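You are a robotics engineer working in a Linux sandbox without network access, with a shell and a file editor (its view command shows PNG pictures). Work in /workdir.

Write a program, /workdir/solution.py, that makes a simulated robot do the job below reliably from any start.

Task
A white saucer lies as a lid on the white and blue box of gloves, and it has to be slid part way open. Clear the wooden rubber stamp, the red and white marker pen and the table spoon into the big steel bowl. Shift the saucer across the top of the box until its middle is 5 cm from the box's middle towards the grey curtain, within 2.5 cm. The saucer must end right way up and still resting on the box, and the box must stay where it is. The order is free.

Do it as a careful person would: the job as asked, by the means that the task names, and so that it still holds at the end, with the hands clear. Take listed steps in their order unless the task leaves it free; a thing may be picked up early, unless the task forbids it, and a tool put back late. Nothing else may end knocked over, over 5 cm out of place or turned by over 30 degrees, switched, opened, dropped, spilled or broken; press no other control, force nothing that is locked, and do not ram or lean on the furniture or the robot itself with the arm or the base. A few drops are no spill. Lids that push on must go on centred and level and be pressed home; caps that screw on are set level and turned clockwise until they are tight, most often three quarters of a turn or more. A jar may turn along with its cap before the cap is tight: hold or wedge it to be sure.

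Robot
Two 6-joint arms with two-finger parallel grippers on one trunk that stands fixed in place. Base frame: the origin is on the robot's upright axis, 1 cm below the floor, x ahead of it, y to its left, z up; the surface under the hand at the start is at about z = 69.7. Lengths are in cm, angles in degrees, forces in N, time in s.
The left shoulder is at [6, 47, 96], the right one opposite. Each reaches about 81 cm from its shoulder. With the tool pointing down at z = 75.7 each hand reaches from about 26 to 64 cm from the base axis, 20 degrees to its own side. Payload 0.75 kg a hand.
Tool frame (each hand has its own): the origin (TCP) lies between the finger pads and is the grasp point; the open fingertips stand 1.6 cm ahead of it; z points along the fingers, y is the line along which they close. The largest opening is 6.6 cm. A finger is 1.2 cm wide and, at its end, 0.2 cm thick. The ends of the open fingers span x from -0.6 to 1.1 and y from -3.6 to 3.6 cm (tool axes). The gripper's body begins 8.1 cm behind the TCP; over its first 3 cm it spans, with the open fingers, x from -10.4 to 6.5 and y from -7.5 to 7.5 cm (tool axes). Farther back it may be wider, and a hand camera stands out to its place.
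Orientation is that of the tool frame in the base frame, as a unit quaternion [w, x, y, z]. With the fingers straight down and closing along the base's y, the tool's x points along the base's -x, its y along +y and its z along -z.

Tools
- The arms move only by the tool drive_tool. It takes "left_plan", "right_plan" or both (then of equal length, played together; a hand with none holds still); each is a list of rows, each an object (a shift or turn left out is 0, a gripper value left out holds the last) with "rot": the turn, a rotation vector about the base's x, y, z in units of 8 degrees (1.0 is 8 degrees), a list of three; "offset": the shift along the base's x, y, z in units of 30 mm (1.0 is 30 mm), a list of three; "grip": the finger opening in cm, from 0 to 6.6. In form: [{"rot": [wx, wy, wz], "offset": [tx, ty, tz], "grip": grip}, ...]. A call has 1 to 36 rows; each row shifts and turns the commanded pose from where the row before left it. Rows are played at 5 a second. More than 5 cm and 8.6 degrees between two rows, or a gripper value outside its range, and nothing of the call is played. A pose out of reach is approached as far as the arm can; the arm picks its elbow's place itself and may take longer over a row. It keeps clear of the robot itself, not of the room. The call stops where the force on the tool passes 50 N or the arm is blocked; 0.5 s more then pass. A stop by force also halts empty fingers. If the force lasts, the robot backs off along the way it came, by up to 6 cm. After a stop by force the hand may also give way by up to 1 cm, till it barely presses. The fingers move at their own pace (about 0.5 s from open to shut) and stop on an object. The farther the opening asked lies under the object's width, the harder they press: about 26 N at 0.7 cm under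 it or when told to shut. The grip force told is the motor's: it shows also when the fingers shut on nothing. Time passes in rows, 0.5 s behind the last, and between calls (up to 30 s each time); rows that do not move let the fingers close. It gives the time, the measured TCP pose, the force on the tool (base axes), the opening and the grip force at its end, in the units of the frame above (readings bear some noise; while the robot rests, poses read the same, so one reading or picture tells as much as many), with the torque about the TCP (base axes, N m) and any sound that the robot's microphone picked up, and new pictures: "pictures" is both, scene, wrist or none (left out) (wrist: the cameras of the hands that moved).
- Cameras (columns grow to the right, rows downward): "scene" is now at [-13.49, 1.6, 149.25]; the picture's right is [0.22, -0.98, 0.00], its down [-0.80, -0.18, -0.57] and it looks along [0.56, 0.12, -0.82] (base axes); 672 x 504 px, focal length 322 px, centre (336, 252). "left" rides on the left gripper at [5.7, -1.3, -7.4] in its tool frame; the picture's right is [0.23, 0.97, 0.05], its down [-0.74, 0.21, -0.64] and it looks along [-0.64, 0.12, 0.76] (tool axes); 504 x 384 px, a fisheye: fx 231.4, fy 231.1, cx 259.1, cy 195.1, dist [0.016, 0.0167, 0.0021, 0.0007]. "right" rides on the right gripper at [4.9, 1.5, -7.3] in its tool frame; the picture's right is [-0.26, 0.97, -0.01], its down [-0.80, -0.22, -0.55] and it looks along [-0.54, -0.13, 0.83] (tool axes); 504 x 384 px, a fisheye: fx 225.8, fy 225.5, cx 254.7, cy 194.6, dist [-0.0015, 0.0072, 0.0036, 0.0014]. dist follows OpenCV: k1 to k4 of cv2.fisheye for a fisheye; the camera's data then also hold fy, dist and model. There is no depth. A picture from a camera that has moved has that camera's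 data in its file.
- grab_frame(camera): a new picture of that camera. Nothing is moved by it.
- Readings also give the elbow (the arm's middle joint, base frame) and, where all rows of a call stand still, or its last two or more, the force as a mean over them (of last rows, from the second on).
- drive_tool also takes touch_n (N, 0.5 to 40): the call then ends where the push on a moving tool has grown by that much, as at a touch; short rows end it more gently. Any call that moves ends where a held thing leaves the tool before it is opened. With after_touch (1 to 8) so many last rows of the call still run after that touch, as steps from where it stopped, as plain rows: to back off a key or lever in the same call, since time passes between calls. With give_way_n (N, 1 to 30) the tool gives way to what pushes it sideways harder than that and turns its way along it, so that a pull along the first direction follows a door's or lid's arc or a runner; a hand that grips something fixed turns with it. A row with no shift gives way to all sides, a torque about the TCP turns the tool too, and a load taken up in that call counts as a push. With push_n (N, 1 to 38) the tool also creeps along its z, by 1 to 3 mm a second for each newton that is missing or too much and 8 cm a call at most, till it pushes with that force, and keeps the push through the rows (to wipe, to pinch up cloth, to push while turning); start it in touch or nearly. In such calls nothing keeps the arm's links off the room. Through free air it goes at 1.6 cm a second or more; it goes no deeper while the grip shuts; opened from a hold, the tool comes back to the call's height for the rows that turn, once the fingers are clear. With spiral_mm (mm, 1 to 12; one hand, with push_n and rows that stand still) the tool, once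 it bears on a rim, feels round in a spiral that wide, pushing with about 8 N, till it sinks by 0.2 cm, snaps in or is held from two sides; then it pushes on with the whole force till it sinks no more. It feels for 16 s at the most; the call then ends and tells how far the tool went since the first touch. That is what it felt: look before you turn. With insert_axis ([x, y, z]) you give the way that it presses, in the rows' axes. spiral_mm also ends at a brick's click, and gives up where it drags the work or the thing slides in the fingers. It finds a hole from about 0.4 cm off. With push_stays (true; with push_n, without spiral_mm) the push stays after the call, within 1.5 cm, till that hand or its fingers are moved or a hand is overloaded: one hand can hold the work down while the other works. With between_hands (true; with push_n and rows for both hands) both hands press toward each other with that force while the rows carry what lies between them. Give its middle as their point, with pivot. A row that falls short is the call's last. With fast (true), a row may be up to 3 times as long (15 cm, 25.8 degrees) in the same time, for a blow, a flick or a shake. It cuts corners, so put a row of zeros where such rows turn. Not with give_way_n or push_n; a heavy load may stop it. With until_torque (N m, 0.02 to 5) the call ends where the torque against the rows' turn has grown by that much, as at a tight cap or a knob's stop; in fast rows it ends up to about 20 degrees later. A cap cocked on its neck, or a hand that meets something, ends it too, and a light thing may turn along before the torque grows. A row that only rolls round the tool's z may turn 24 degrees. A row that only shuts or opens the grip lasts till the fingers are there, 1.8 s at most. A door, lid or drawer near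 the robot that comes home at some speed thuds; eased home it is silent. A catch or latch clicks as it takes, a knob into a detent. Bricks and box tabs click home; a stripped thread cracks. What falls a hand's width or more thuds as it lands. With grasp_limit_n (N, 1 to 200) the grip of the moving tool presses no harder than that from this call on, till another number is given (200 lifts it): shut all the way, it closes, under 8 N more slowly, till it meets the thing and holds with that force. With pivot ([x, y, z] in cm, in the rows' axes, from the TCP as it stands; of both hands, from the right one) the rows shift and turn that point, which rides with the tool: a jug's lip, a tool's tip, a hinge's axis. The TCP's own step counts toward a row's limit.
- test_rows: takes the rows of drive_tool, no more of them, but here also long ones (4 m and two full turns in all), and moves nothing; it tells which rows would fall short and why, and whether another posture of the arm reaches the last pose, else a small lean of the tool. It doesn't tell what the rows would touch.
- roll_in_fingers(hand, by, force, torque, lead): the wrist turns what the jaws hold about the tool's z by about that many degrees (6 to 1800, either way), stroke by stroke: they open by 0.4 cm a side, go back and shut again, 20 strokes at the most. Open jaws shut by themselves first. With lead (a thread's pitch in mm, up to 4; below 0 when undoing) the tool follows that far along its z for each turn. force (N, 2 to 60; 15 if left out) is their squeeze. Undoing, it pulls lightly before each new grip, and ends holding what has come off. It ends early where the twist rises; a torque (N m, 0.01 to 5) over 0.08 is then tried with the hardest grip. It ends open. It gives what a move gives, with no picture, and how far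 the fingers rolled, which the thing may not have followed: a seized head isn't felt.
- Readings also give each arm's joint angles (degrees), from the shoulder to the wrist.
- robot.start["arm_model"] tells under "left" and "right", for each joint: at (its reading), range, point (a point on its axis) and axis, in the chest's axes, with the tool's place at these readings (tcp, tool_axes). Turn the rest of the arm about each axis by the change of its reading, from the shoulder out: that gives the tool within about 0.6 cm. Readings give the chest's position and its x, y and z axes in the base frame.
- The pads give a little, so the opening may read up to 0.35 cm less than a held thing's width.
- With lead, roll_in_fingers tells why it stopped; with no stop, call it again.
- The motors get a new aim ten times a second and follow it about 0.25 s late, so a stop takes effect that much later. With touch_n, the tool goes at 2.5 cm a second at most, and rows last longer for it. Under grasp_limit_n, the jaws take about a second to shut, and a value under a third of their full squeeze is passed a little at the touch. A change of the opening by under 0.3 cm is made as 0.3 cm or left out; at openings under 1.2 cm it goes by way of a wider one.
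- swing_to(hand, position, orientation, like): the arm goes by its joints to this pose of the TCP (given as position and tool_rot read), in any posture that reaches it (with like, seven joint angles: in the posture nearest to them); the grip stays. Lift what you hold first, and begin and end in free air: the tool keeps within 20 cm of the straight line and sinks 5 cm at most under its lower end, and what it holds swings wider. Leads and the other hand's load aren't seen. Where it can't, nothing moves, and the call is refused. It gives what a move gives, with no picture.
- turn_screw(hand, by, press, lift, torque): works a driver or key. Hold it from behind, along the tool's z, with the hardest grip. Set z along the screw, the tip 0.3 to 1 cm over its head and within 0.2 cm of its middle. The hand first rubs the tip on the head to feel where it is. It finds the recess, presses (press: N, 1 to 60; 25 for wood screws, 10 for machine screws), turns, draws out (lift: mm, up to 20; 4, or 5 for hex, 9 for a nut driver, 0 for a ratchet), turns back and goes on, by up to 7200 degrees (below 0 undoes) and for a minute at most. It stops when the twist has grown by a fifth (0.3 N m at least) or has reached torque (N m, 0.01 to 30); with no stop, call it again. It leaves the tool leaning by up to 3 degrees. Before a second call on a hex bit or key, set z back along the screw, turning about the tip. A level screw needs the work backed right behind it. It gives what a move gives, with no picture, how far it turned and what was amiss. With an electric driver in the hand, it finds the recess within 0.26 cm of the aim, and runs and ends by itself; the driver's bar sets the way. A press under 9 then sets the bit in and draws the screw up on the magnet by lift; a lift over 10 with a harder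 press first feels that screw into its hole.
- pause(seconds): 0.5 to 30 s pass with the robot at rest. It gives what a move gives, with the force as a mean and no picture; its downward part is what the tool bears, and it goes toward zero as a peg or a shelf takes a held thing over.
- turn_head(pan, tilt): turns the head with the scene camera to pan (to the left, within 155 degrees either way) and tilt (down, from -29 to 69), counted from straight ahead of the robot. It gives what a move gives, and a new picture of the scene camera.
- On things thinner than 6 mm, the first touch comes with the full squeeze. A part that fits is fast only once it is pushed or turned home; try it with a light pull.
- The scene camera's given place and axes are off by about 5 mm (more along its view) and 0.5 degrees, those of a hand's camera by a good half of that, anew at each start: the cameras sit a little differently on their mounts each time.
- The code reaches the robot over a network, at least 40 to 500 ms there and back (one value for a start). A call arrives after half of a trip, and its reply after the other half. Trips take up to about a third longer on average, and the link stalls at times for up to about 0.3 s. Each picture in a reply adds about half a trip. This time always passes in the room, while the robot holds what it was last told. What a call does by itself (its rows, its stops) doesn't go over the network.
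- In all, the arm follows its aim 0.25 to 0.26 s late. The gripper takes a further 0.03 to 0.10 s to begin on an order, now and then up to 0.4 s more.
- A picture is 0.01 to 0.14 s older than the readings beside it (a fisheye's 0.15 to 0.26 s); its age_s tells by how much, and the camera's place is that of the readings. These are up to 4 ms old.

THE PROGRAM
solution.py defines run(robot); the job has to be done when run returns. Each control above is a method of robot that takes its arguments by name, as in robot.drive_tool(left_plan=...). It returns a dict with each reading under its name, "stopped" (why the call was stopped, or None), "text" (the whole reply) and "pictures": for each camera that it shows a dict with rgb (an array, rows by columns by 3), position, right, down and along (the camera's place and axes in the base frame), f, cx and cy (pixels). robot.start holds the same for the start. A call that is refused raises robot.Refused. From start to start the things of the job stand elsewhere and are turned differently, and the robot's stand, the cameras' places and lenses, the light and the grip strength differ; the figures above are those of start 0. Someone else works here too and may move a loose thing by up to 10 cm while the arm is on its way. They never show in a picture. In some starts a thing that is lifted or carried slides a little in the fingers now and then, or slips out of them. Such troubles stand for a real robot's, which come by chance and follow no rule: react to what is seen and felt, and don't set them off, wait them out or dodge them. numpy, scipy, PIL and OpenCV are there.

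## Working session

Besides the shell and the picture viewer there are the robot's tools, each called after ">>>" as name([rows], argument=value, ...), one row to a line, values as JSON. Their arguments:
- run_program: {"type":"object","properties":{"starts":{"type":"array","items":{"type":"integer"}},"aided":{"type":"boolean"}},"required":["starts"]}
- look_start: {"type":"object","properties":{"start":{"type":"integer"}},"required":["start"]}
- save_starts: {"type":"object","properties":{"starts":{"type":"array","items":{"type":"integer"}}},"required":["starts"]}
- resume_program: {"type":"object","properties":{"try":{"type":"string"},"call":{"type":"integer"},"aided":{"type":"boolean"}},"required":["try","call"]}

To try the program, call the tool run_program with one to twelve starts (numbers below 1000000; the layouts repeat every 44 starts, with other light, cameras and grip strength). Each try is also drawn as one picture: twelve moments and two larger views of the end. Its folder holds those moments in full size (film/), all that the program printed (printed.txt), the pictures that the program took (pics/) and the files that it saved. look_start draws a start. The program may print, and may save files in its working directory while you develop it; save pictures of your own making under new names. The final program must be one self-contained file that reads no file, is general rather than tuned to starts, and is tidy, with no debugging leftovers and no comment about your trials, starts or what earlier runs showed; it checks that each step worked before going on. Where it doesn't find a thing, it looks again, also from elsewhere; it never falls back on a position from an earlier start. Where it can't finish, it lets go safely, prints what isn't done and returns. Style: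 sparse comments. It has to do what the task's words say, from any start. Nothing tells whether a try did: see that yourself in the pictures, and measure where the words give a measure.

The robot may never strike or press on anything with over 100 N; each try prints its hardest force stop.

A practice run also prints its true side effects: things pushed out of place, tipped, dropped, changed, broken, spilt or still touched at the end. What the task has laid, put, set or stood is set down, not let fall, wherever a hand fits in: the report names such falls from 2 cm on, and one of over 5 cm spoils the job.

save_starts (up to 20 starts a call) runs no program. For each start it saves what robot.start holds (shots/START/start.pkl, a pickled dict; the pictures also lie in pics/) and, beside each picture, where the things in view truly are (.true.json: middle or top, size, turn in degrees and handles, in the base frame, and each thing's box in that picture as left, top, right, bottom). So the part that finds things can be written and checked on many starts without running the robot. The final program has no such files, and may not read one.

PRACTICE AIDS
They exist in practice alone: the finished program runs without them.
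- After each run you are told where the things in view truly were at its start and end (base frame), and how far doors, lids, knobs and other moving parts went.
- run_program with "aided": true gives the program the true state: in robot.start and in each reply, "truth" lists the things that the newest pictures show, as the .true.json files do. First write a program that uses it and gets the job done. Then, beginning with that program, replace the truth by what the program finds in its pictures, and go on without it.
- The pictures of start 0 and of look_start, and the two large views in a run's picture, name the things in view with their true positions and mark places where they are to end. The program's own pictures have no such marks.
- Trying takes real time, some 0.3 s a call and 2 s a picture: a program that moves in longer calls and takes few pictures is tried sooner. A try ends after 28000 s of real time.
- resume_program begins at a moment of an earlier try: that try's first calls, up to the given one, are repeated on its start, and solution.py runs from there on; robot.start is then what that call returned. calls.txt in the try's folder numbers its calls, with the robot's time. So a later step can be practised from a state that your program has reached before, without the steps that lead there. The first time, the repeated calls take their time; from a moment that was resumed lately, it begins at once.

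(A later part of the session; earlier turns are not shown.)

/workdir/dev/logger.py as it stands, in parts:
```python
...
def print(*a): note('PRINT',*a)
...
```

View /workdir/runs/033_start35/film.png

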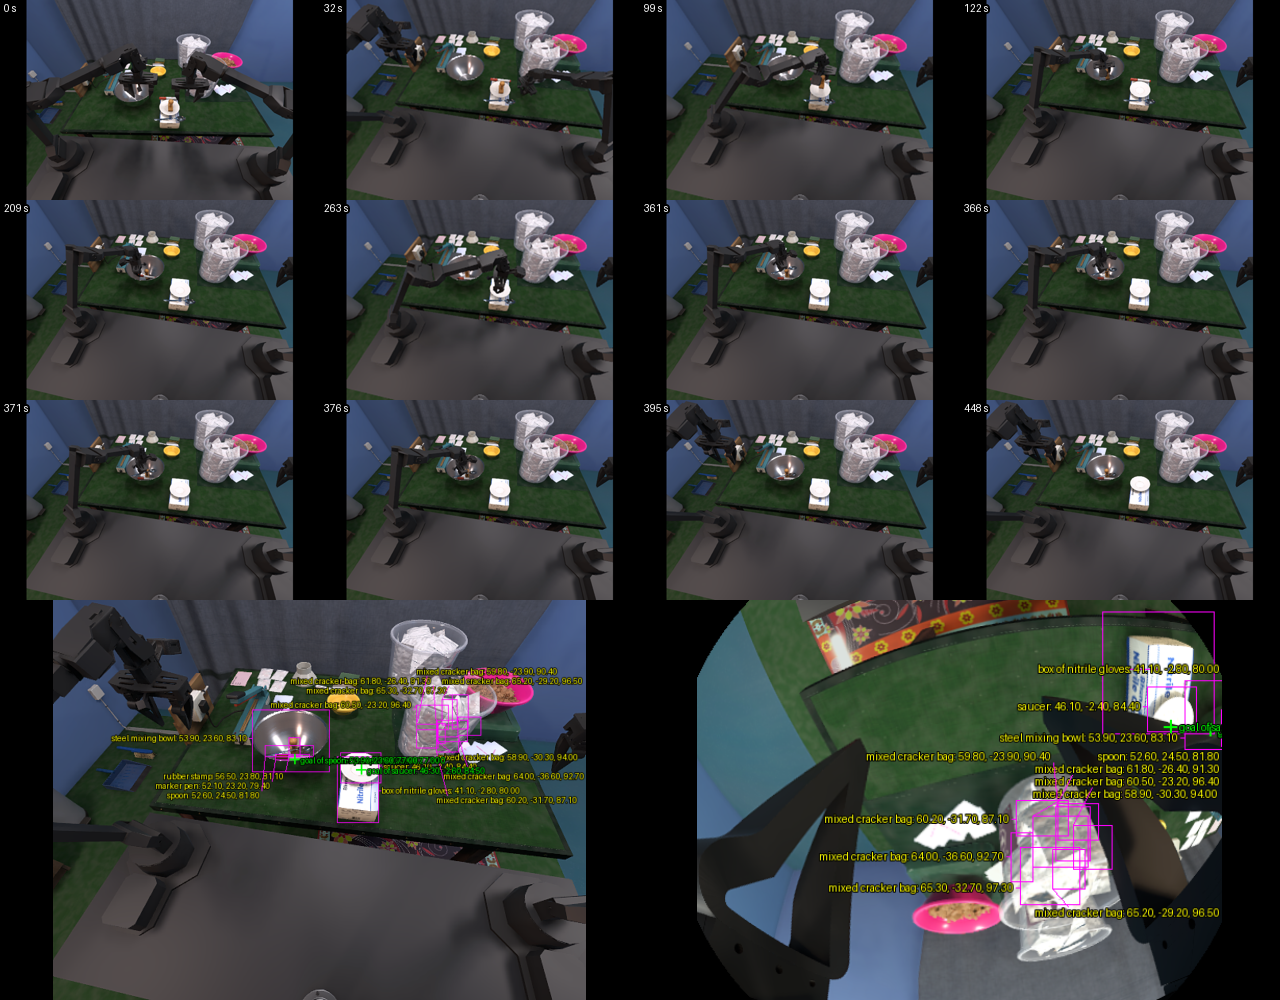

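View /workdir/runs/033_start38/film.png

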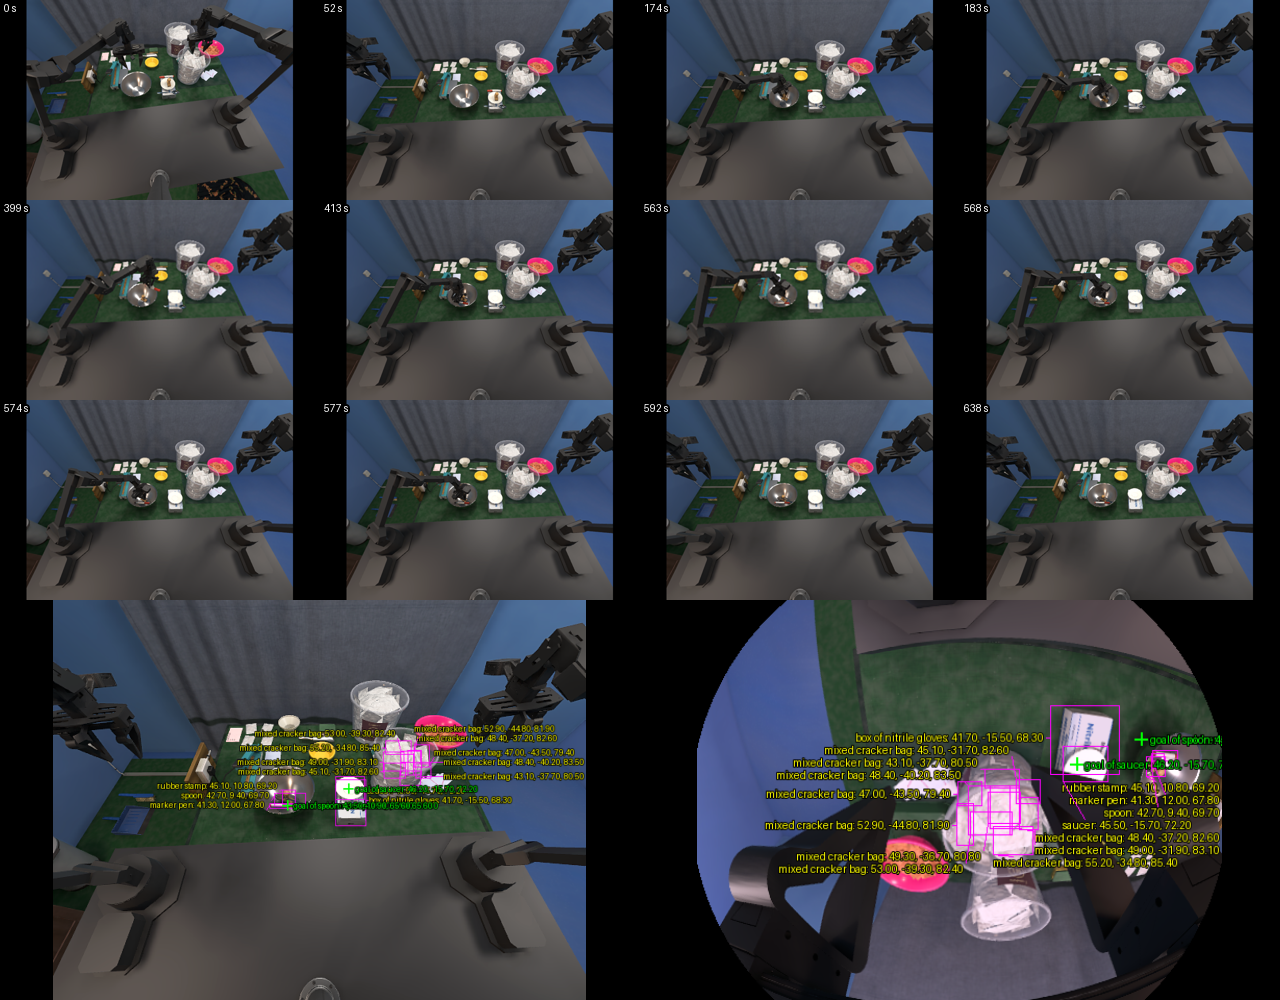

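>>> run_program(starts=[40,41,42,43], aided=false)

```text
start 40: the program ran to its end; ended at 655 s after 373 calls; force stops 4, the hardest at 88 N; side effects: the hand isn't clear of spoon; picture: runs/034_start40/film.png
truly, at the start (base frame, cm): rubber stamp middle [51.5, -12.8, 76.4], turned 5.0 degrees; mixing bowl top [38.1, 11.8, 66.5], turned 5.0 degrees; marker pen middle [59.3, -11.4, 73.0], turned 95.0 degrees; spoon middle [43.1, -13.8, 73.0], turned -74.0 degrees; saucer middle [51.4, -12.1, 73.0], turned 5.0 degrees; box of nitrile gloves middle [51.4, -12.1, 69.1], turned 5.0 degrees; mixed cracker bag middle [46.7, -29.3, 83.6], turned -104.0 degrees; mixed cracker bag middle [50.6, -29.0, 84.1], turned -166.0 degrees; mixed cracker bag middle [50.8, -34.4, 83.6], turned -88.0 degrees; mixed cracker bag middle [45.5, -35.7, 81.5], turned -71.0 degrees; mixed cracker bag middle [52.7, -24.7, 81.6], turned -162.0 degrees; mixed cracker bag middle [51.2, -37.4, 84.5], turned 159.0 degrees; mixed cracker bag middle [46.0, -30.0, 78.3], turned -118.0 degrees; mixed cracker bag middle [47.8, -32.1, 79.1], turned -73.0 degrees; mixed cracker bag middle [57.3, -31.2, 86.4], turned 10.0 degrees; mixed cracker bag middle [56.2, -28.1, 82.0], turned 22.0 degrees
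truly, at the end (base frame, cm): rubber stamp middle [40.2, 10.9, 70.1], turned -16.0 degrees; mixing bowl top [38.1, 11.8, 66.5], turned 5.0 degrees; marker pen middle [36.4, 13.4, 68.5], turned -159.0 degrees; spoon middle [23.0, -15.1, 66.9], turned -54.0 degrees; saucer middle [51.2, -12.3, 73.0], turned 9.0 degrees; box of nitrile gloves middle [51.4, -12.1, 69.1], turned 5.0 degrees; mixed cracker bag middle [48.0, -27.8, 70.7], turned -131.0 degrees; mixed cracker bag middle [46.0, -30.0, 78.3], turned -118.0 degrees; mixed cracker bag middle [46.0, -33.1, 70.7], turned -92.0 degrees; steel mixing bowl middle [38.1, 11.8, 71.9], turned 5.0 degrees; mixed cracker bag middle [50.7, -25.6, 76.0], turned -136.0 degrees; mixed cracker bag middle [46.7, -29.3, 83.6], turned -104.0 degrees; mixed cracker bag middle [47.8, -32.1, 79.1], turned -73.0 degrees; mixed cracker bag middle [45.5, -35.7, 81.5], turned -71.0 degrees; mixed cracker bag middle [46.6, -36.8, 75.4], turned -78.0 degrees; mixed cracker bag middle [50.8, -32.7, 75.2], turned -137.0 degrees
truly, parts that move: sealer arm turns from -22 (shut) to 0 (open) degrees: -22 at the start, -22 to -22 on the way, -22 at the end; sealer timer dial turns from -120 (shut) to 120 (open) degrees: -85.7 at the start, -85.7 to -85.7 on the way, -85.7 at the end
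spoon: the fingers met something on the way down
spoon: the arm was stopped
spoon: the arm was stopped
spoon: the arm was stopped
spoon: the arm was stopped
spoon: something is in the way
saucer: something is in the way
saucer: something is in the way
saucer: something is in the way
saucer: something is in the way
saucer: something is in the way
stamp: something is in the way
stamp: something is in the way
stamp: something is in the way
stamp: something is in the way
stamp: something is in the way
stamp: something is in the way
stamp: something is in the way
marker: something is in the way
marker: something is in the way
marker: something is in the way
marker: something is in the way
marker: something is in the way
marker: something is in the way
marker: something is in the way
spoon: something is in the way
spoon: something is in the way
spoon: something is in the way
spoon: something is in the way
spoon: something is in the way
spoon: something is in the way
spoon: something is in the way
saucer: something is in the way
saucer: something is in the way
saucer: something is in the way
saucer: something is in the way
saucer: something is in the way
stamp: something is in the way
stamp: something is in the way
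stamp: something is in the way
stamp: something is in the way
stamp: something is in the way
stamp: something is in the way
stamp: something is in the way
marker: something is in the way
marker: something is in the way
marker: something is in the way
marker: something is in the way
marker: something is in the way
marker: something is in the way
marker: something is in the way
spoon: something is in the way
spoon: something is in the way
spoon: something is in the way
spoon: something is in the way
spoon: something is in the way
spoon: something is in the way
spoon: something is in the way
saucer: something is in the way
saucer: something is in the way
saucer: something is in the way
saucer: something is in the way
saucer: something is in the way
parking: something is in the way
parking: something is in the way
parking: something is in the way
Not done: the stamp is not in the bowl; the marker is not in the bowl; the spoon is not in the bowl; the saucer is not in its place; the hands are not clear.

start 41: the program ran to its end; ended at 152 s after 68 calls; force stops 1, the hardest at 54 N; side effects: none; picture: runs/034_start41/film.png
truly, at the start (base frame, cm): rubber stamp middle [32.5, 97.2, 88.3], turned 87.0 degrees; marker pen middle [32.0, 106.3, 84.4], turned 177.0 degrees; spoon middle [30.0, 87.8, 84.2], turned -9.0 degrees; saucer middle [31.6, 97.2, 84.4], turned 87.0 degrees; box of nitrile gloves middle [31.6, 97.2, 79.8], turned 87.0 degrees
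truly, at the end (base frame, cm): rubber stamp middle [32.5, 97.2, 88.3], turned 87.0 degrees; marker pen middle [32.0, 106.3, 84.4], turned 177.0 degrees; spoon middle [30.0, 87.8, 84.2], turned -9.0 degrees; saucer middle [31.6, 97.2, 84.4], turned 87.0 degrees; box of nitrile gloves middle [31.6, 97.2, 79.8], turned 87.0 degrees
survey: the table was not felt where it should be
survey: the table was not felt where it should be
survey: the arm was stopped
Not done: nothing was cleared; the saucer was not slid.

start 42: the program ran to its end; ended at 570 s after 299 calls; force stops 0; side effects: none; picture: runs/034_start42/film.png
truly, at the start (base frame, cm): rubber stamp middle [48.8, -8.5, 78.7], turned -2.0 degrees; mixing bowl top [46.1, 15.5, 68.6], turned -17.0 degrees; marker pen middle [56.8, -8.1, 75.3], turned 88.0 degrees; spoon middle [40.3, -6.4, 75.1], turned -83.0 degrees; saucer middle [48.8, -7.8, 75.3], turned -2.0 degrees; box of nitrile gloves middle [48.8, -7.8, 71.4], turned -2.0 degrees; mixed cracker bag middle [50.4, -27.0, 85.9], turned -112.0 degrees; mixed cracker bag middle [54.4, -27.3, 86.5], turned -173.0 degrees; mixed cracker bag middle [48.5, -33.3, 83.8], turned -79.0 degrees; mixed cracker bag middle [54.0, -32.7, 86.0], turned -95.0 degrees; mixed cracker bag middle [49.7, -27.7, 80.6], turned -125.0 degrees; mixed cracker bag middle [53.9, -35.8, 86.8], turned 151.0 degrees; mixed cracker bag middle [51.3, -30.0, 81.4], turned -80.0 degrees; mixed cracker bag middle [57.1, -23.2, 83.9], turned -169.0 degrees; mixed cracker bag middle [60.2, -27.1, 84.3], turned 15.0 degrees; steel mixing bowl middle [46.1, 15.5, 74.1], turned -17.0 degrees
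truly, at the end (base frame, cm): rubber stamp middle [48.7, 14.8, 72.3], turned -73.0 degrees; mixing bowl top [46.2, 15.3, 68.6], turned -18.0 degrees; marker pen middle [45.8, 16.0, 70.4], turned -73.0 degrees; spoon middle [46.8, 15.6, 72.7], turned -158.0 degrees; saucer middle [53.9, -7.8, 75.3], turned 11.0 degrees; box of nitrile gloves middle [49.0, -7.6, 71.4], turned -2.0 degrees; mixed cracker bag middle [48.5, -33.3, 83.8], turned -79.0 degrees; mixed cracker bag middle [53.9, -35.8, 86.8], turned 151.0 degrees; mixed cracker bag middle [54.0, -32.7, 86.0], turned -95.0 degrees; mixed cracker bag middle [50.4, -27.0, 85.9], turned -112.0 degrees; mixed cracker bag middle [52.5, -39.1, 82.6], turned -43.0 degrees; mixed cracker bag middle [54.4, -27.3, 86.5], turned -173.0 degrees; mixed cracker bag middle [51.3, -30.0, 81.4], turned -80.0 degrees; mixed cracker bag middle [58.5, -40.4, 85.2], turned 59.0 degrees; mixed cracker bag middle [58.5, -34.9, 85.8], turned 1.0 degrees; mixed cracker bag middle [49.7, -27.7, 80.6], turned -125.0 degrees
truly, parts that move: sealer arm turns from -22 (shut) to 0 (open) degrees: -22 at the start, -22 to -22 on the way, -22 at the end; sealer timer dial turns from -120 (shut) to 120 (open) degrees: -85.7 at the start, -85.7 to -85.7 on the way, -85.7 at the end
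Done.

start 43: the program ran to its end; ended at 624 s after 314 calls; force stops 0; side effects: none; picture: runs/034_start43/film.png
truly, at the start (base frame, cm): rubber stamp middle [52.2, -21.0, 87.8], turned 2.0 degrees; mixing bowl top [51.6, 8.1, 76.4], turned -13.0 degrees; marker pen middle [61.2, -19.8, 83.9], turned 92.0 degrees; spoon middle [42.0, -21.1, 83.8], turned 88.0 degrees; saucer middle [52.2, -20.1, 83.9], turned 2.0 degrees; box of nitrile gloves middle [52.2, -20.1, 79.5], turned 2.0 degrees; mixed cracker bag middle [58.8, -39.5, 95.9], turned -108.0 degrees; steel mixing bowl middle [51.6, 8.1, 82.6], turned -13.0 degrees; mixed cracker bag middle [58.0, -40.2, 89.9], turned -121.0 degrees; mixed cracker bag middle [63.3, -39.4, 96.6], turned -170.0 degrees; mixed cracker bag middle [57.1, -46.6, 93.6], turned -75.0 degrees; mixed cracker bag middle [66.0, -34.6, 93.7], turned -166.0 degrees; mixed cracker bag middle [63.4, -45.5, 96.1], turned -92.0 degrees; mixed cracker bag middle [63.7, -35.5, 87.3], turned -140.0 degrees; mixed cracker bag middle [63.6, -49.1, 96.9], turned 155.0 degrees; mixed cracker bag middle [60.5, -37.8, 81.3], turned -134.0 degrees
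truly, at the end (base frame, cm): rubber stamp middle [51.8, 9.4, 80.5], turned 61.0 degrees; mixing bowl top [51.5, 8.0, 76.4], turned -13.0 degrees; marker pen middle [51.2, 5.6, 79.0], turned 166.0 degrees; spoon middle [48.9, 7.9, 81.6], turned 64.0 degrees; saucer middle [57.5, -19.7, 83.9], turned 2.0 degrees; box of nitrile gloves middle [52.7, -19.9, 79.5], turned 2.0 degrees; mixed cracker bag middle [58.8, -39.5, 95.9], turned -108.0 degrees; mixed cracker bag middle [57.1, -46.6, 93.6], turned -75.0 degrees; mixed cracker bag middle [58.0, -40.2, 89.9], turned -121.0 degrees; mixed cracker bag middle [63.4, -45.5, 96.1], turned -92.0 degrees; mixed cracker bag middle [60.0, -42.7, 90.8], turned -77.0 degrees; mixed cracker bag middle [63.3, -39.4, 96.6], turned -170.0 degrees; mixed cracker bag middle [63.6, -49.1, 96.9], turned 155.0 degrees; mixed cracker bag middle [58.3, -48.0, 86.6], turned -82.0 degrees; mixed cracker bag middle [62.1, -52.9, 92.2], turned -39.0 degrees; mixed cracker bag middle [66.0, -34.6, 93.7], turned -166.0 degrees
truly, parts that move: sealer timer dial turns from -120 (shut) to 120 (open) degrees: -85.7 at the start, -85.7 to -85.7 on the way, -85.7 at the end; sealer arm turns from -22 (shut) to 0 (open) degrees: -22 at the start, -22 to -22 on the way, -22 at the end
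Done.
```

View /workdir/runs/034_start40/film.png

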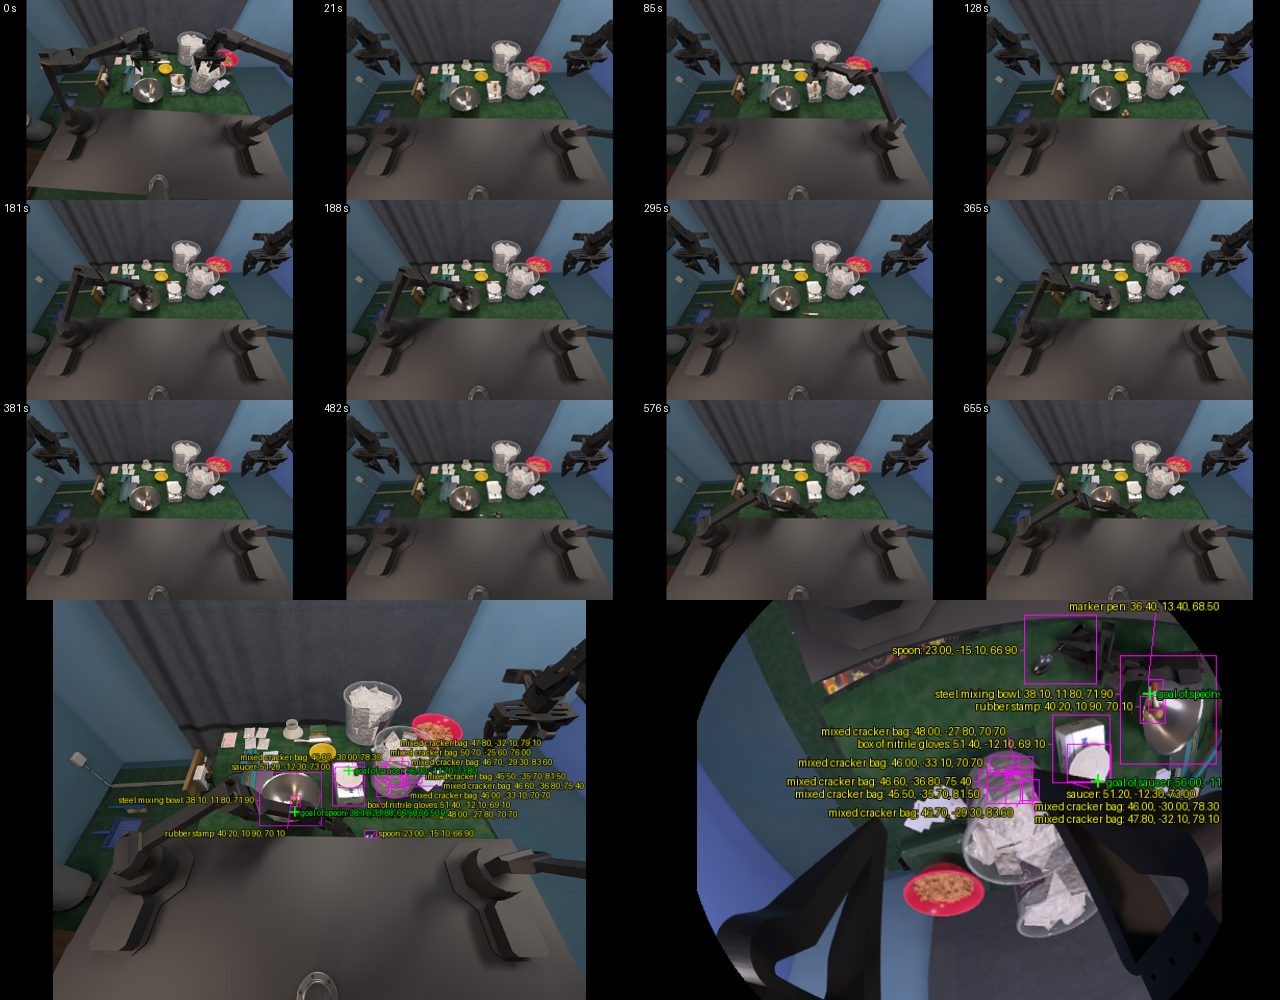

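View /workdir/runs/034_start41/film.png

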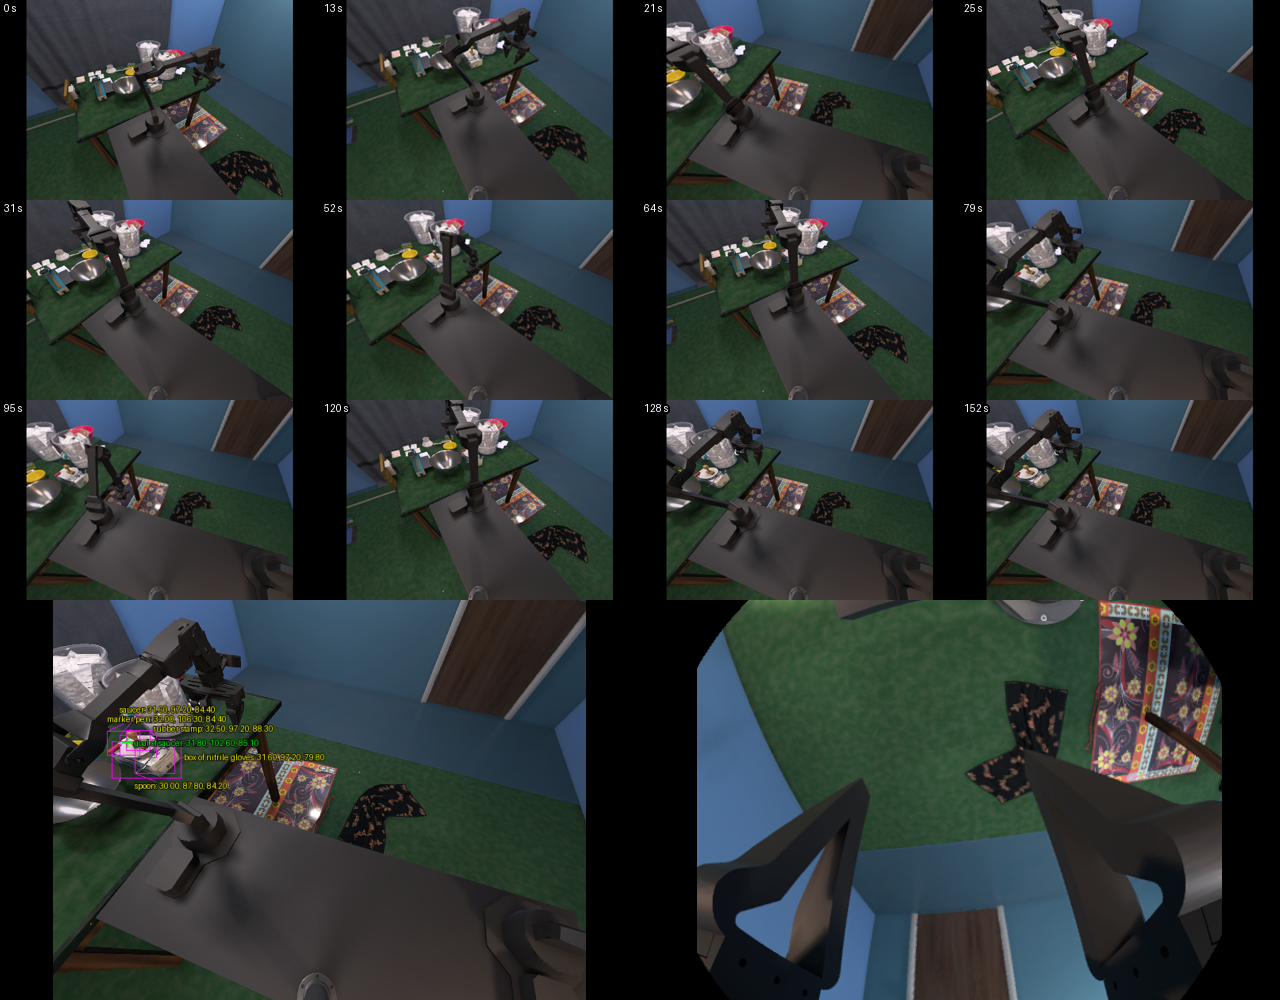

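```bash
cd /workdir/runs; sed -n 170,260p 034_start40/calls.txt | tr '\n' ';' | cut -c1-4000; echo; ls 034_start40/pics | grep png | tail -22 | tr '\n' ' '; ls 034_start40; ls 034_start41/pics | grep png | tr '\n' ' '
```

```text
170 370.9 s drive_tool;171 373.2 s drive_tool;172 374.4 s drive_tool;173 375.7 s drive_tool;174 380.8 s drive_tool;175 381.0 s grab_frame;176 390.6 s drive_tool;177 390.8 s grab_frame;178 425.1 s drive_tool;179 425.3 s grab_frame;180 427.9 s drive_tool;181 428.1 s grab_frame;182 429.5 s drive_tool;183 430.5 s drive_tool;184 431.4 s drive_tool;185 432.2 s drive_tool;186 433.1 s drive_tool;187 434.0 s drive_tool;188 434.9 s drive_tool;189 435.8 s drive_tool;190 436.6 s drive_tool;191 437.5 s drive_tool;192 438.4 s drive_tool;193 439.3 s drive_tool;194 440.1 s drive_tool;195 441.0 s drive_tool;196 441.9 s drive_tool;197 442.8 s drive_tool;198 443.8 s drive_tool;199 445.1 s drive_tool;200 447.3 s drive_tool;201 457.2 s drive_tool;202 458.7 s drive_tool;203 459.6 s drive_tool;204 460.5 s drive_tool;205 461.3 s drive_tool;206 462.2 s drive_tool;207 463.1 s drive_tool;208 464.0 s drive_tool;209 464.8 s drive_tool;210 465.7 s drive_tool;211 466.6 s drive_tool;212 467.5 s drive_tool;213 468.3 s drive_tool;214 469.3 s drive_tool;215 470.2 s drive_tool;216 471.9 s drive_tool;217 473.9 s drive_tool;218 475.4 s drive_tool;219 476.7 s drive_tool;220 482.1 s drive_tool;221 482.3 s grab_frame;222 518.0 s drive_tool;223 518.2 s grab_frame;224 520.9 s drive_tool;225 521.0 s grab_frame;226 522.5 s drive_tool;227 522.6 s grab_frame;228 524.1 s drive_tool;229 524.2 s grab_frame;230 525.7 s drive_tool;231 527.1 s drive_tool;232 528.0 s drive_tool;233 528.9 s drive_tool;234 529.8 s drive_tool;235 530.7 s drive_tool;236 531.5 s drive_tool;237 532.4 s drive_tool;238 533.3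 s drive_tool;239 534.2 s drive_tool;240 535.0 s drive_tool;241 535.9 s drive_tool;242 537.1 s drive_tool;243 539.4 s drive_tool;244 540.2 s drive_tool;245 541.1 s drive_tool;246 542.0 s drive_tool;247 543.1 s drive_tool;248 544.2 s drive_tool;249 545.2 s drive_tool;250 546.3 s drive_tool;251 547.5 s drive_tool;252 548.5 s drive_tool;253 549.4 s drive_tool;254 550.3 s drive_tool;255 551.2 s drive_tool;256 552.2 s drive_tool;257 553.1 s drive_tool;258 554.0 s drive_tool;259 554.9 s drive_tool;260 555.7 s drive_tool;

123_right.png 158_scene.png 161_left.png 163_left.png 177_left.png 179_left.png 181_scene.png 183_scene.png 185_scene.png 187_scene.png 189_scene.png 191_scene.png 193_scene.png 199_scene.png 201_right.png 204_right.png 206_right.png 248_scene.png 251_left.png 253_left.png 255_left.png 257_left.png calls.txt
film
film.png
pics
printed.txt
solution.py
000_left.png 000_right.png 000_scene.png 003_scene.png 004_scene.png 007_scene.png 008_scene.png 011_scene.png 012_scene.png 013_scene.png 014_scene.png 015_scene.png 016_scene.png 017_scene.png 018_scene.png 032_scene.png 033_scene.png 036_scene.png 037_scene.png 073_scene.png 074_scene.png 076_scene.png 077_scene.png 
```

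```bash
cd /workdir; cat > solution.py <<'E'
def run(robot):
    s=robot.start
    print({k:v for k,v in s.items() if k.startswith('left') or k in('stopped','clock')})
    for k in range(4):
        r=robot.test_rows(left_plan=[{'offset':[0,0,0.5*(k+1)]}]);print(r['text'][:400])
    for k in range(5):
        r=robot.drive_tool(left_plan=[{'offset':[0,0,0.4]}])
        print({k:v for k,v in r.items() if k in('left_position','left_joint angles','left_contact_force','left_elbow','stopped')})
E
cat runs/034_start40/pics/257_left.json; python3 - <<'E'
import pickle
L=pickle.load(open('/workdir/runs/032_start22/log.pkl','rb'))
print(L[0][2]['arm_model'])
E
```

```text
{"position": [26.08, -4.7, 75.42], "right": [0.9959, 0.0891, 0.0122], "down": [0.0309, -0.466, 0.8843], "along": [0.0845, -0.8803, -0.4668], "f": 245.0, "cx": 256.2, "cy": 182.1, "fy": 244.7, "dist": [0.0228, -0.0062, -0.0022, 0.0006], "model": "fisheye", "age_s": 0.152}{'left': {'at': [0.12, -3.94, 0.0, 90.08, -0.06, 94.44, 0.08], 'range': [[-175.0, 175.0], [-104.0, 70.0], [0.0, 0.0], [2.0, 178.0], [-175.0, 175.0], [-105.0, 126.0], [-175.0, 175.0]], 'point': [[6.0, 47.0, -4.81], [6.0, 47.0, 0.0], [6.0, 47.0, 0.0], [9.88, 46.99, 30.34], [29.83, 46.95, 31.69], [39.81, 46.93, 32.36], [39.7, 46.94, 21.89]], 'axis': [[0.0, 0.0, -1.0], [0.0021, 1.0, 0.0], [0.0, 0.0, 0.0], [0.0021, 1.0, 0.0], [-0.9977, 0.0021, -0.0674], [0.002, 1.0, 0.001], [0.0101, -0.001, 0.9999]], 'slides': [False, False, False, False, False, False, False], 'tcp': [39.62, 46.95, 12.39], 'tool_axes': [[-1.0, -0.0002, 0.0093], [-0.0002, 1.0, 0.001], [-0.0093, 0.001, -1.0]]}, 'right': {'at': [9.73, -12.21, 0.0, 98.08, -0.08, 94.81, 9.61], 'range': [[-175.0, 175.0], [-104.0, 70.0], [0.0, 0.0], [2.0, 178.0], [-175.0, 175.0], [-105.0, 126.0], [-175.0, 175.0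]], 'point': [[6.0, -47.0, -4.8], [6.0, -47.0, 0.0], [6.0, -47.0, 0.0], [5.49, -47.09, 30.58], [25.15, -43.72, 32.02], [34.98, -42.03, 32.74], [34.86, -42.07, 22.27]], 'axis': [[0.0, 0.0, 1.0], [-0.1689, 0.9856, 0.0], [0.0, 0.0, 0.0], [-0.1689, 0.9856, 0.0], [0.9831, 0.1685, 0.072], [-0.1689, 0.9856, -0.0013], [-0.0114, -0.0033, -0.9999]], 'slides': [False, False, False, False, False, False, False], 'tcp': [34.76, -42.1, 12.77], 'tool_axes': [[-0.9999, -0.0011, 0.0106], [-0.0011, 1.0, -0.0033], [-0.0106, -0.0033, -0.9999]]}}
```

>>> resume_program(try="034_start40", call=241, aided=true)

```text
start 40: the program ran to its end; ended at 541 s after 9 calls; force stops 0; side effects: none; picture: runs/035_start40/film.png
truly, at the start (base frame, cm): rubber stamp middle [51.5, -12.8, 76.4], turned 5.0 degrees; mixing bowl top [38.1, 11.8, 66.5], turned 5.0 degrees; marker pen middle [59.3, -11.4, 73.0], turned 95.0 degrees; spoon middle [43.1, -13.8, 73.0], turned -74.0 degrees; saucer middle [51.4, -12.1, 73.0], turned 5.0 degrees; box of nitrile gloves middle [51.4, -12.1, 69.1], turned 5.0 degrees; mixed cracker bag middle [46.7, -29.3, 83.6], turned -104.0 degrees; mixed cracker bag middle [50.6, -29.0, 84.1], turned -166.0 degrees; mixed cracker bag middle [50.8, -34.4, 83.6], turned -88.0 degrees; mixed cracker bag middle [45.5, -35.7, 81.5], turned -71.0 degrees; mixed cracker bag middle [52.7, -24.7, 81.6], turned -162.0 degrees; mixed cracker bag middle [51.2, -37.4, 84.5], turned 159.0 degrees; mixed cracker bag middle [46.0, -30.0, 78.3], turned -118.0 degrees; mixed cracker bag middle [47.8, -32.1, 79.1], turned -73.0 degrees; mixed cracker bag middle [57.3, -31.2, 86.4], turned 10.0 degrees; mixed cracker bag middle [56.2, -28.1, 82.0], turned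 22.0 degrees
truly, at the end (base frame, cm): rubber stamp middle [40.2, 10.9, 70.1], turned -16.0 degrees; mixing bowl top [38.1, 11.8, 66.5], turned 5.0 degrees; marker pen middle [36.4, 13.4, 68.5], turned -159.0 degrees; spoon middle [27.7, -14.3, 66.9], turned -90.0 degrees; saucer middle [51.2, -12.3, 73.0], turned 9.0 degrees; box of nitrile gloves middle [51.4, -12.1, 69.1], turned 5.0 degrees; mixed cracker bag middle [48.0, -27.8, 70.7], turned -131.0 degrees; mixed cracker bag middle [46.0, -30.0, 78.3], turned -118.0 degrees; steel mixing bowl middle [38.1, 11.8, 71.9], turned 5.0 degrees; mixed cracker bag middle [50.7, -25.6, 76.0], turned -136.0 degrees; mixed cracker bag middle [46.7, -29.3, 83.6], turned -104.0 degrees; mixed cracker bag middle [46.0, -33.1, 70.7], turned -92.0 degrees; mixed cracker bag middle [47.8, -32.1, 79.1], turned -73.0 degrees; mixed cracker bag middle [52.7, -24.7, 81.6], turned -162.0 degrees; mixed cracker bag middle [50.8, -30.0, 72.6], turned 117.0 degrees; mixed cracker bag middle [50.6, -29.0, 84.1], turned -166.0 degrees
truly, parts that move: sealer arm turns from -22 (shut) to 0 (open) degrees: -22 at the start, -22 to -22 on the way, -22 at the end; sealer timer dial turns from -120 (shut) to 120 (open) degrees: -85.7 at the start, -85.7 to -85.7 on the way, -85.7 at the end
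{'stopped': None, 'clock': 535.9, 'left_position': [27.11, -13.7, 70.88], 'left_tool_rot': [0.313, 0.703, 0.619, -0.158], 'left_contact_force': [3.7, -5.9, 1.9], 'left_torque': [0.34, 0.25, -0.2], 'left_opening': 2.41, 'left_finger_force': 0.1, 'left_joint angles': [69.7, 59.7, 0.0, 72.3, 27.4, 8.1, -53.5], 'left_elbow': [15.98, 19.9, 106.0], 'left hand out of reach, approached as far as the arm can': "row 1 (row 1: the arm would meet the robot's body; short by 2.0 cm and 0.0 degrees)", "left joints allow a turn about the tool's z of": [20.0, -230.0]}
every row is in reach
every row is in reach
every row is in reach
every row is in reach
{'stopped': None, 'left_position': [27.0, -13.25, 70.45], 'left_contact_force': [6.9, -11.6, -9.5], 'left_joint angles': [69.7, 59.7, 0.0, 72.8, 24.8, 8.5, -51.0], 'left_elbow': [15.98, 19.9, 106.0]}
{'stopped': None, 'left_position': [26.87, -12.92, 70.57], 'left_contact_force': [8.6, -15.6, -15.5], 'left_joint angles': [69.7, 59.0, 0.0, 73.4, 22.7, 9.4, -48.9], 'left_elbow': [15.98, 20.0, 106.29]}
{'stopped': None, 'left_position': [26.94, -13.01, 71.66], 'left_contact_force': [8.7, -14.5, -13.8], 'left_joint angles': [69.6, 57.6, 0.0, 73.8, 20.2, 10.4, -46.4], 'left_elbow': [15.87, 20.3, 107.01]}
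{'stopped': None, 'left_position': [26.94, -13.07, 72.88], 'left_contact_force': [9.7, -18.5, -13.3], 'left_joint angles': [69.7, 56.0, 0.0, 74.4, 18.7, 11.2, -44.9], 'left_elbow': [15.78, 20.59, 107.81]}
{'stopped': None, 'left_position': [26.94, -13.12, 74.18], 'left_contact_force': [8.2, -18.5, -13.1], 'left_joint angles': [69.6, 54.4, 0.0, 74.8, 17.2, 12.4, -43.3], 'left_elbow': [15.7, 20.91, 108.6]}
```

View /workdir/runs/034_start41/pics/000_scene.png

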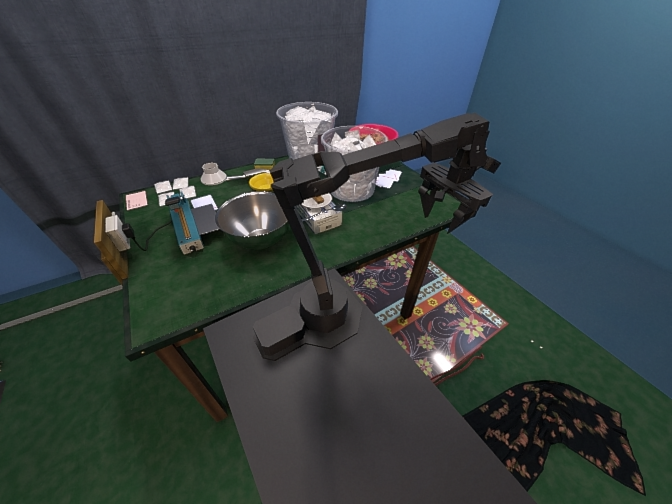

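```bash
cd /workdir/dev; cp solution_033.py ../solution.py; for p in p1_vision p2_hand p3_job; do cp $p.py ${p}_033.py; done; cat t31.py; ls ../shots | tr '\n' ' '; nproc; python3 - <<'E'
import pickle,glob,collections
c=collections.Counter()
for p in sorted(glob.glob('/workdir/runs/0[23]*/log.pkl'))[-40:]:
    try: L=pickle.load(open(p,'rb'))
    except Exception as e: continue
    n=0;out=[]
    for name,k,r in L:
        if name=='note':continue
        n+=1
        for key in r:
            if 'out of reach' in key: out.append(f"{n-1}:{r[key][-75:]}")
    if out: print(p.split('/')[-2],len(out),out[:2])
E
```

```text
from mock import *
from multiprocessing import Pool
from dataclasses import replace
def one(a):
    j=true_job(*a);o=[f'== {a[0]}'];S.note=lambda *x:o.append('   '+' '.join(map(str,x))[:150])
    for name in ('stamp','marker','spoon','marker'):
        if name in j.released: continue
        for _ in range(2):
            j.reluctance={j.left:0,j.right:5*_};t=time.process_time()
            try: h,c=j.plan_grasp(name)
            except S.Trouble as e: o.append(str(e));break
            t=time.process_time()-t
            th=j.seen.pop(name);j.model_load(h,th,c,j.grasp_pose(th,c))
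            if h is j.placer:
                g,cost=j.bowl_spot(h,name);f=h.shortfall(g);g2=g+f*S.UP;P=S.placed(g2,h.load[:,:3])
                o.append(f"{name} bowl {g[:2]-j.seen['bowl'].xy} z {g[2]-j.table:.1f} {g[3:]} cost {cost:.1f} fall {f:.1f} tilt {j.tilting(h,g[None])[0]:.1f} over {h.overreach(g2)[0]:.1f} stretch {h.arm(g2)[0]:.1f} rim {j.rim_room(g2[None])[0]:.1f} crowd {j.crowding(h,g2[None])[0]:.1f} roll {h.roll(g):.0f} mid {P[:,2].mean()-j.table:.1f} t{t:.0f}")
                j.released[name]=np.c_[S.placed(g,h.load[:,:3])-[*j.seen['bowl'].xy,0],h.load[:,3]];break
            _p,g,cost=j.plan_handover(h,name,c);P=S.placed(g,h.load[:,:3]);o.append(f'{name} table {g} cost {cost:.1f} edge {j.table_room(P[:,:2]).min():.1f} t{t:.0f}')
            g0=j.grasp_pose(th,c);dy=g[3]-g0[3]
            j.seen[name]=replace(th,xy=g[:2]+S.turned(th.xy-g0[:2],dy),z=j.box_top if j.on_box(g[:2]) else j.table,yaw=th.yaw+dy)
    return '\n'.join(o)
if __name__=='__main__':
    with Pool(4) as P: print(*P.map(one,[(21,None,(44.3,-42.9),-9.5),(109,None,(39.5,-41.5),-12),(197,None,(44,-43),-10)]),sep='\n')
0 1 10 109 11 110 12 13 14 15 153 154 16 17 18 19 197 198 2 20 21 22 23 24 25 26 27 28 29 3 4 5 6 65 66 7 8 9 2
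```

```bash
cd /workdir/dev; cat mock.py
```

```text
import pickle,json,os,sys,numpy as np,types,time
S=types.ModuleType('S');sys.modules['S']=S
exec(''.join(open(f'/workdir/dev/{p}').read() for p in('p1_vision.py','p2_hand.py','p3_job.py')),S.__dict__)
S.note=lambda *a:None
np.set_printoptions(precision=1,suppress=True,linewidth=200)
def shot(s):
    d=pickle.load(open(f'/workdir/shots/{s}/start.pkl','rb'));T={}
    for c in('scene','left','right'):
        for t in json.load(open(f'/workdir/shots/{s}/pics/000_{c}.true.json'))['things']: T.setdefault(t['name'],t)
    return d,T
def job(d,pic=None):
    r=types.SimpleNamespace(start=d);j=S.Job(r)
    j.face=lambda pan:S.View(pic or d['pictures']['scene'])
    return j
def fmt(a): return f'<{a.model} {a.xy[0]:.1f},{a.xy[1]:.1f} y{a.yaw:.0f} m{a.match:.2f}>'
def true_job(s,bowl=None,tub=None,edge=-40):
    d,T=shot(s);j=job(d);b=T['box of nitrile gloves'];j.table=b['foot_top_z'][0];j.scale=b['size'][0]/20.5
    G=S.Sighting;xy=lambda n,k='centre':np.array(T[n][k][:2])
    j.origin,j.facing,j.table_edge=xy('box of nitrile gloves'),b['yaw'],edge
    j.seen={'box':G('box',j.origin,j.table,b['yaw']),'saucer':G('saucer',xy('saucer'),j.box_top),'bowl':G('bowl',np.array(bowl) if bowl else xy('mixing bowl','top'),j.table),
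      'tub':G('tub',np.array(tub),j.table),'stamp':G('stamp',xy('rubber stamp'),j.box_top+.6*j.scale,T['rubber stamp']['yaw']),
      'marker':G('marker',xy('marker pen'),j.box_top,T['marker pen']['yaw']),'spoon':G('spoon',xy('spoon'),j.box_top,T['spoon']['yaw'])}
    return j
```

>>> save_starts(starts=[30,31,32,33,34,35,36,37,38,39,40,41,42,43,84,85,128,129])

```text
shots/30: start.pkl, pics/000_scene.true.json, pics/000_right.true.json, pics/000_left.true.json
shots/31: start.pkl, pics/000_scene.true.json, pics/000_right.true.json, pics/000_left.true.json
shots/32: start.pkl, pics/000_scene.true.json, pics/000_right.true.json, pics/000_left.true.json
shots/33: start.pkl, pics/000_scene.true.json, pics/000_right.true.json, pics/000_left.true.json
shots/34: start.pkl, pics/000_scene.true.json, pics/000_right.true.json, pics/000_left.true.json
shots/35: start.pkl, pics/000_scene.true.json, pics/000_right.true.json, pics/000_left.true.json
shots/36: start.pkl, pics/000_scene.true.json, pics/000_right.true.json, pics/000_left.true.json
shots/37: start.pkl, pics/000_scene.true.json, pics/000_right.true.json, pics/000_left.true.json
shots/38: start.pkl, pics/000_scene.true.json, pics/000_right.true.json, pics/000_left.true.json
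shots/39: start.pkl, pics/000_scene.true.json, pics/000_right.true.json, pics/000_left.true.json
shots/40: start.pkl, pics/000_scene.true.json, pics/000_right.true.json, pics/000_left.true.json
shots/41: start.pkl, pics/000_scene.true.json, pics/000_right.true.json, pics/000_left.true.json
shots/42: start.pkl, pics/000_scene.true.json, pics/000_right.true.json, pics/000_left.true.json
shots/43: start.pkl, pics/000_scene.true.json, pics/000_right.true.json, pics/000_left.true.json
shots/84: start.pkl, pics/000_scene.true.json, pics/000_right.true.json, pics/000_left.true.json
shots/85: start.pkl, pics/000_scene.true.json, pics/000_right.true.json, pics/000_left.true.json
shots/128: start.pkl, pics/000_scene.true.json, pics/000_right.true.json, pics/000_left.true.json
shots/129: start.pkl, pics/000_scene.true.json, pics/000_right.true.json, pics/000_left.true.json
```

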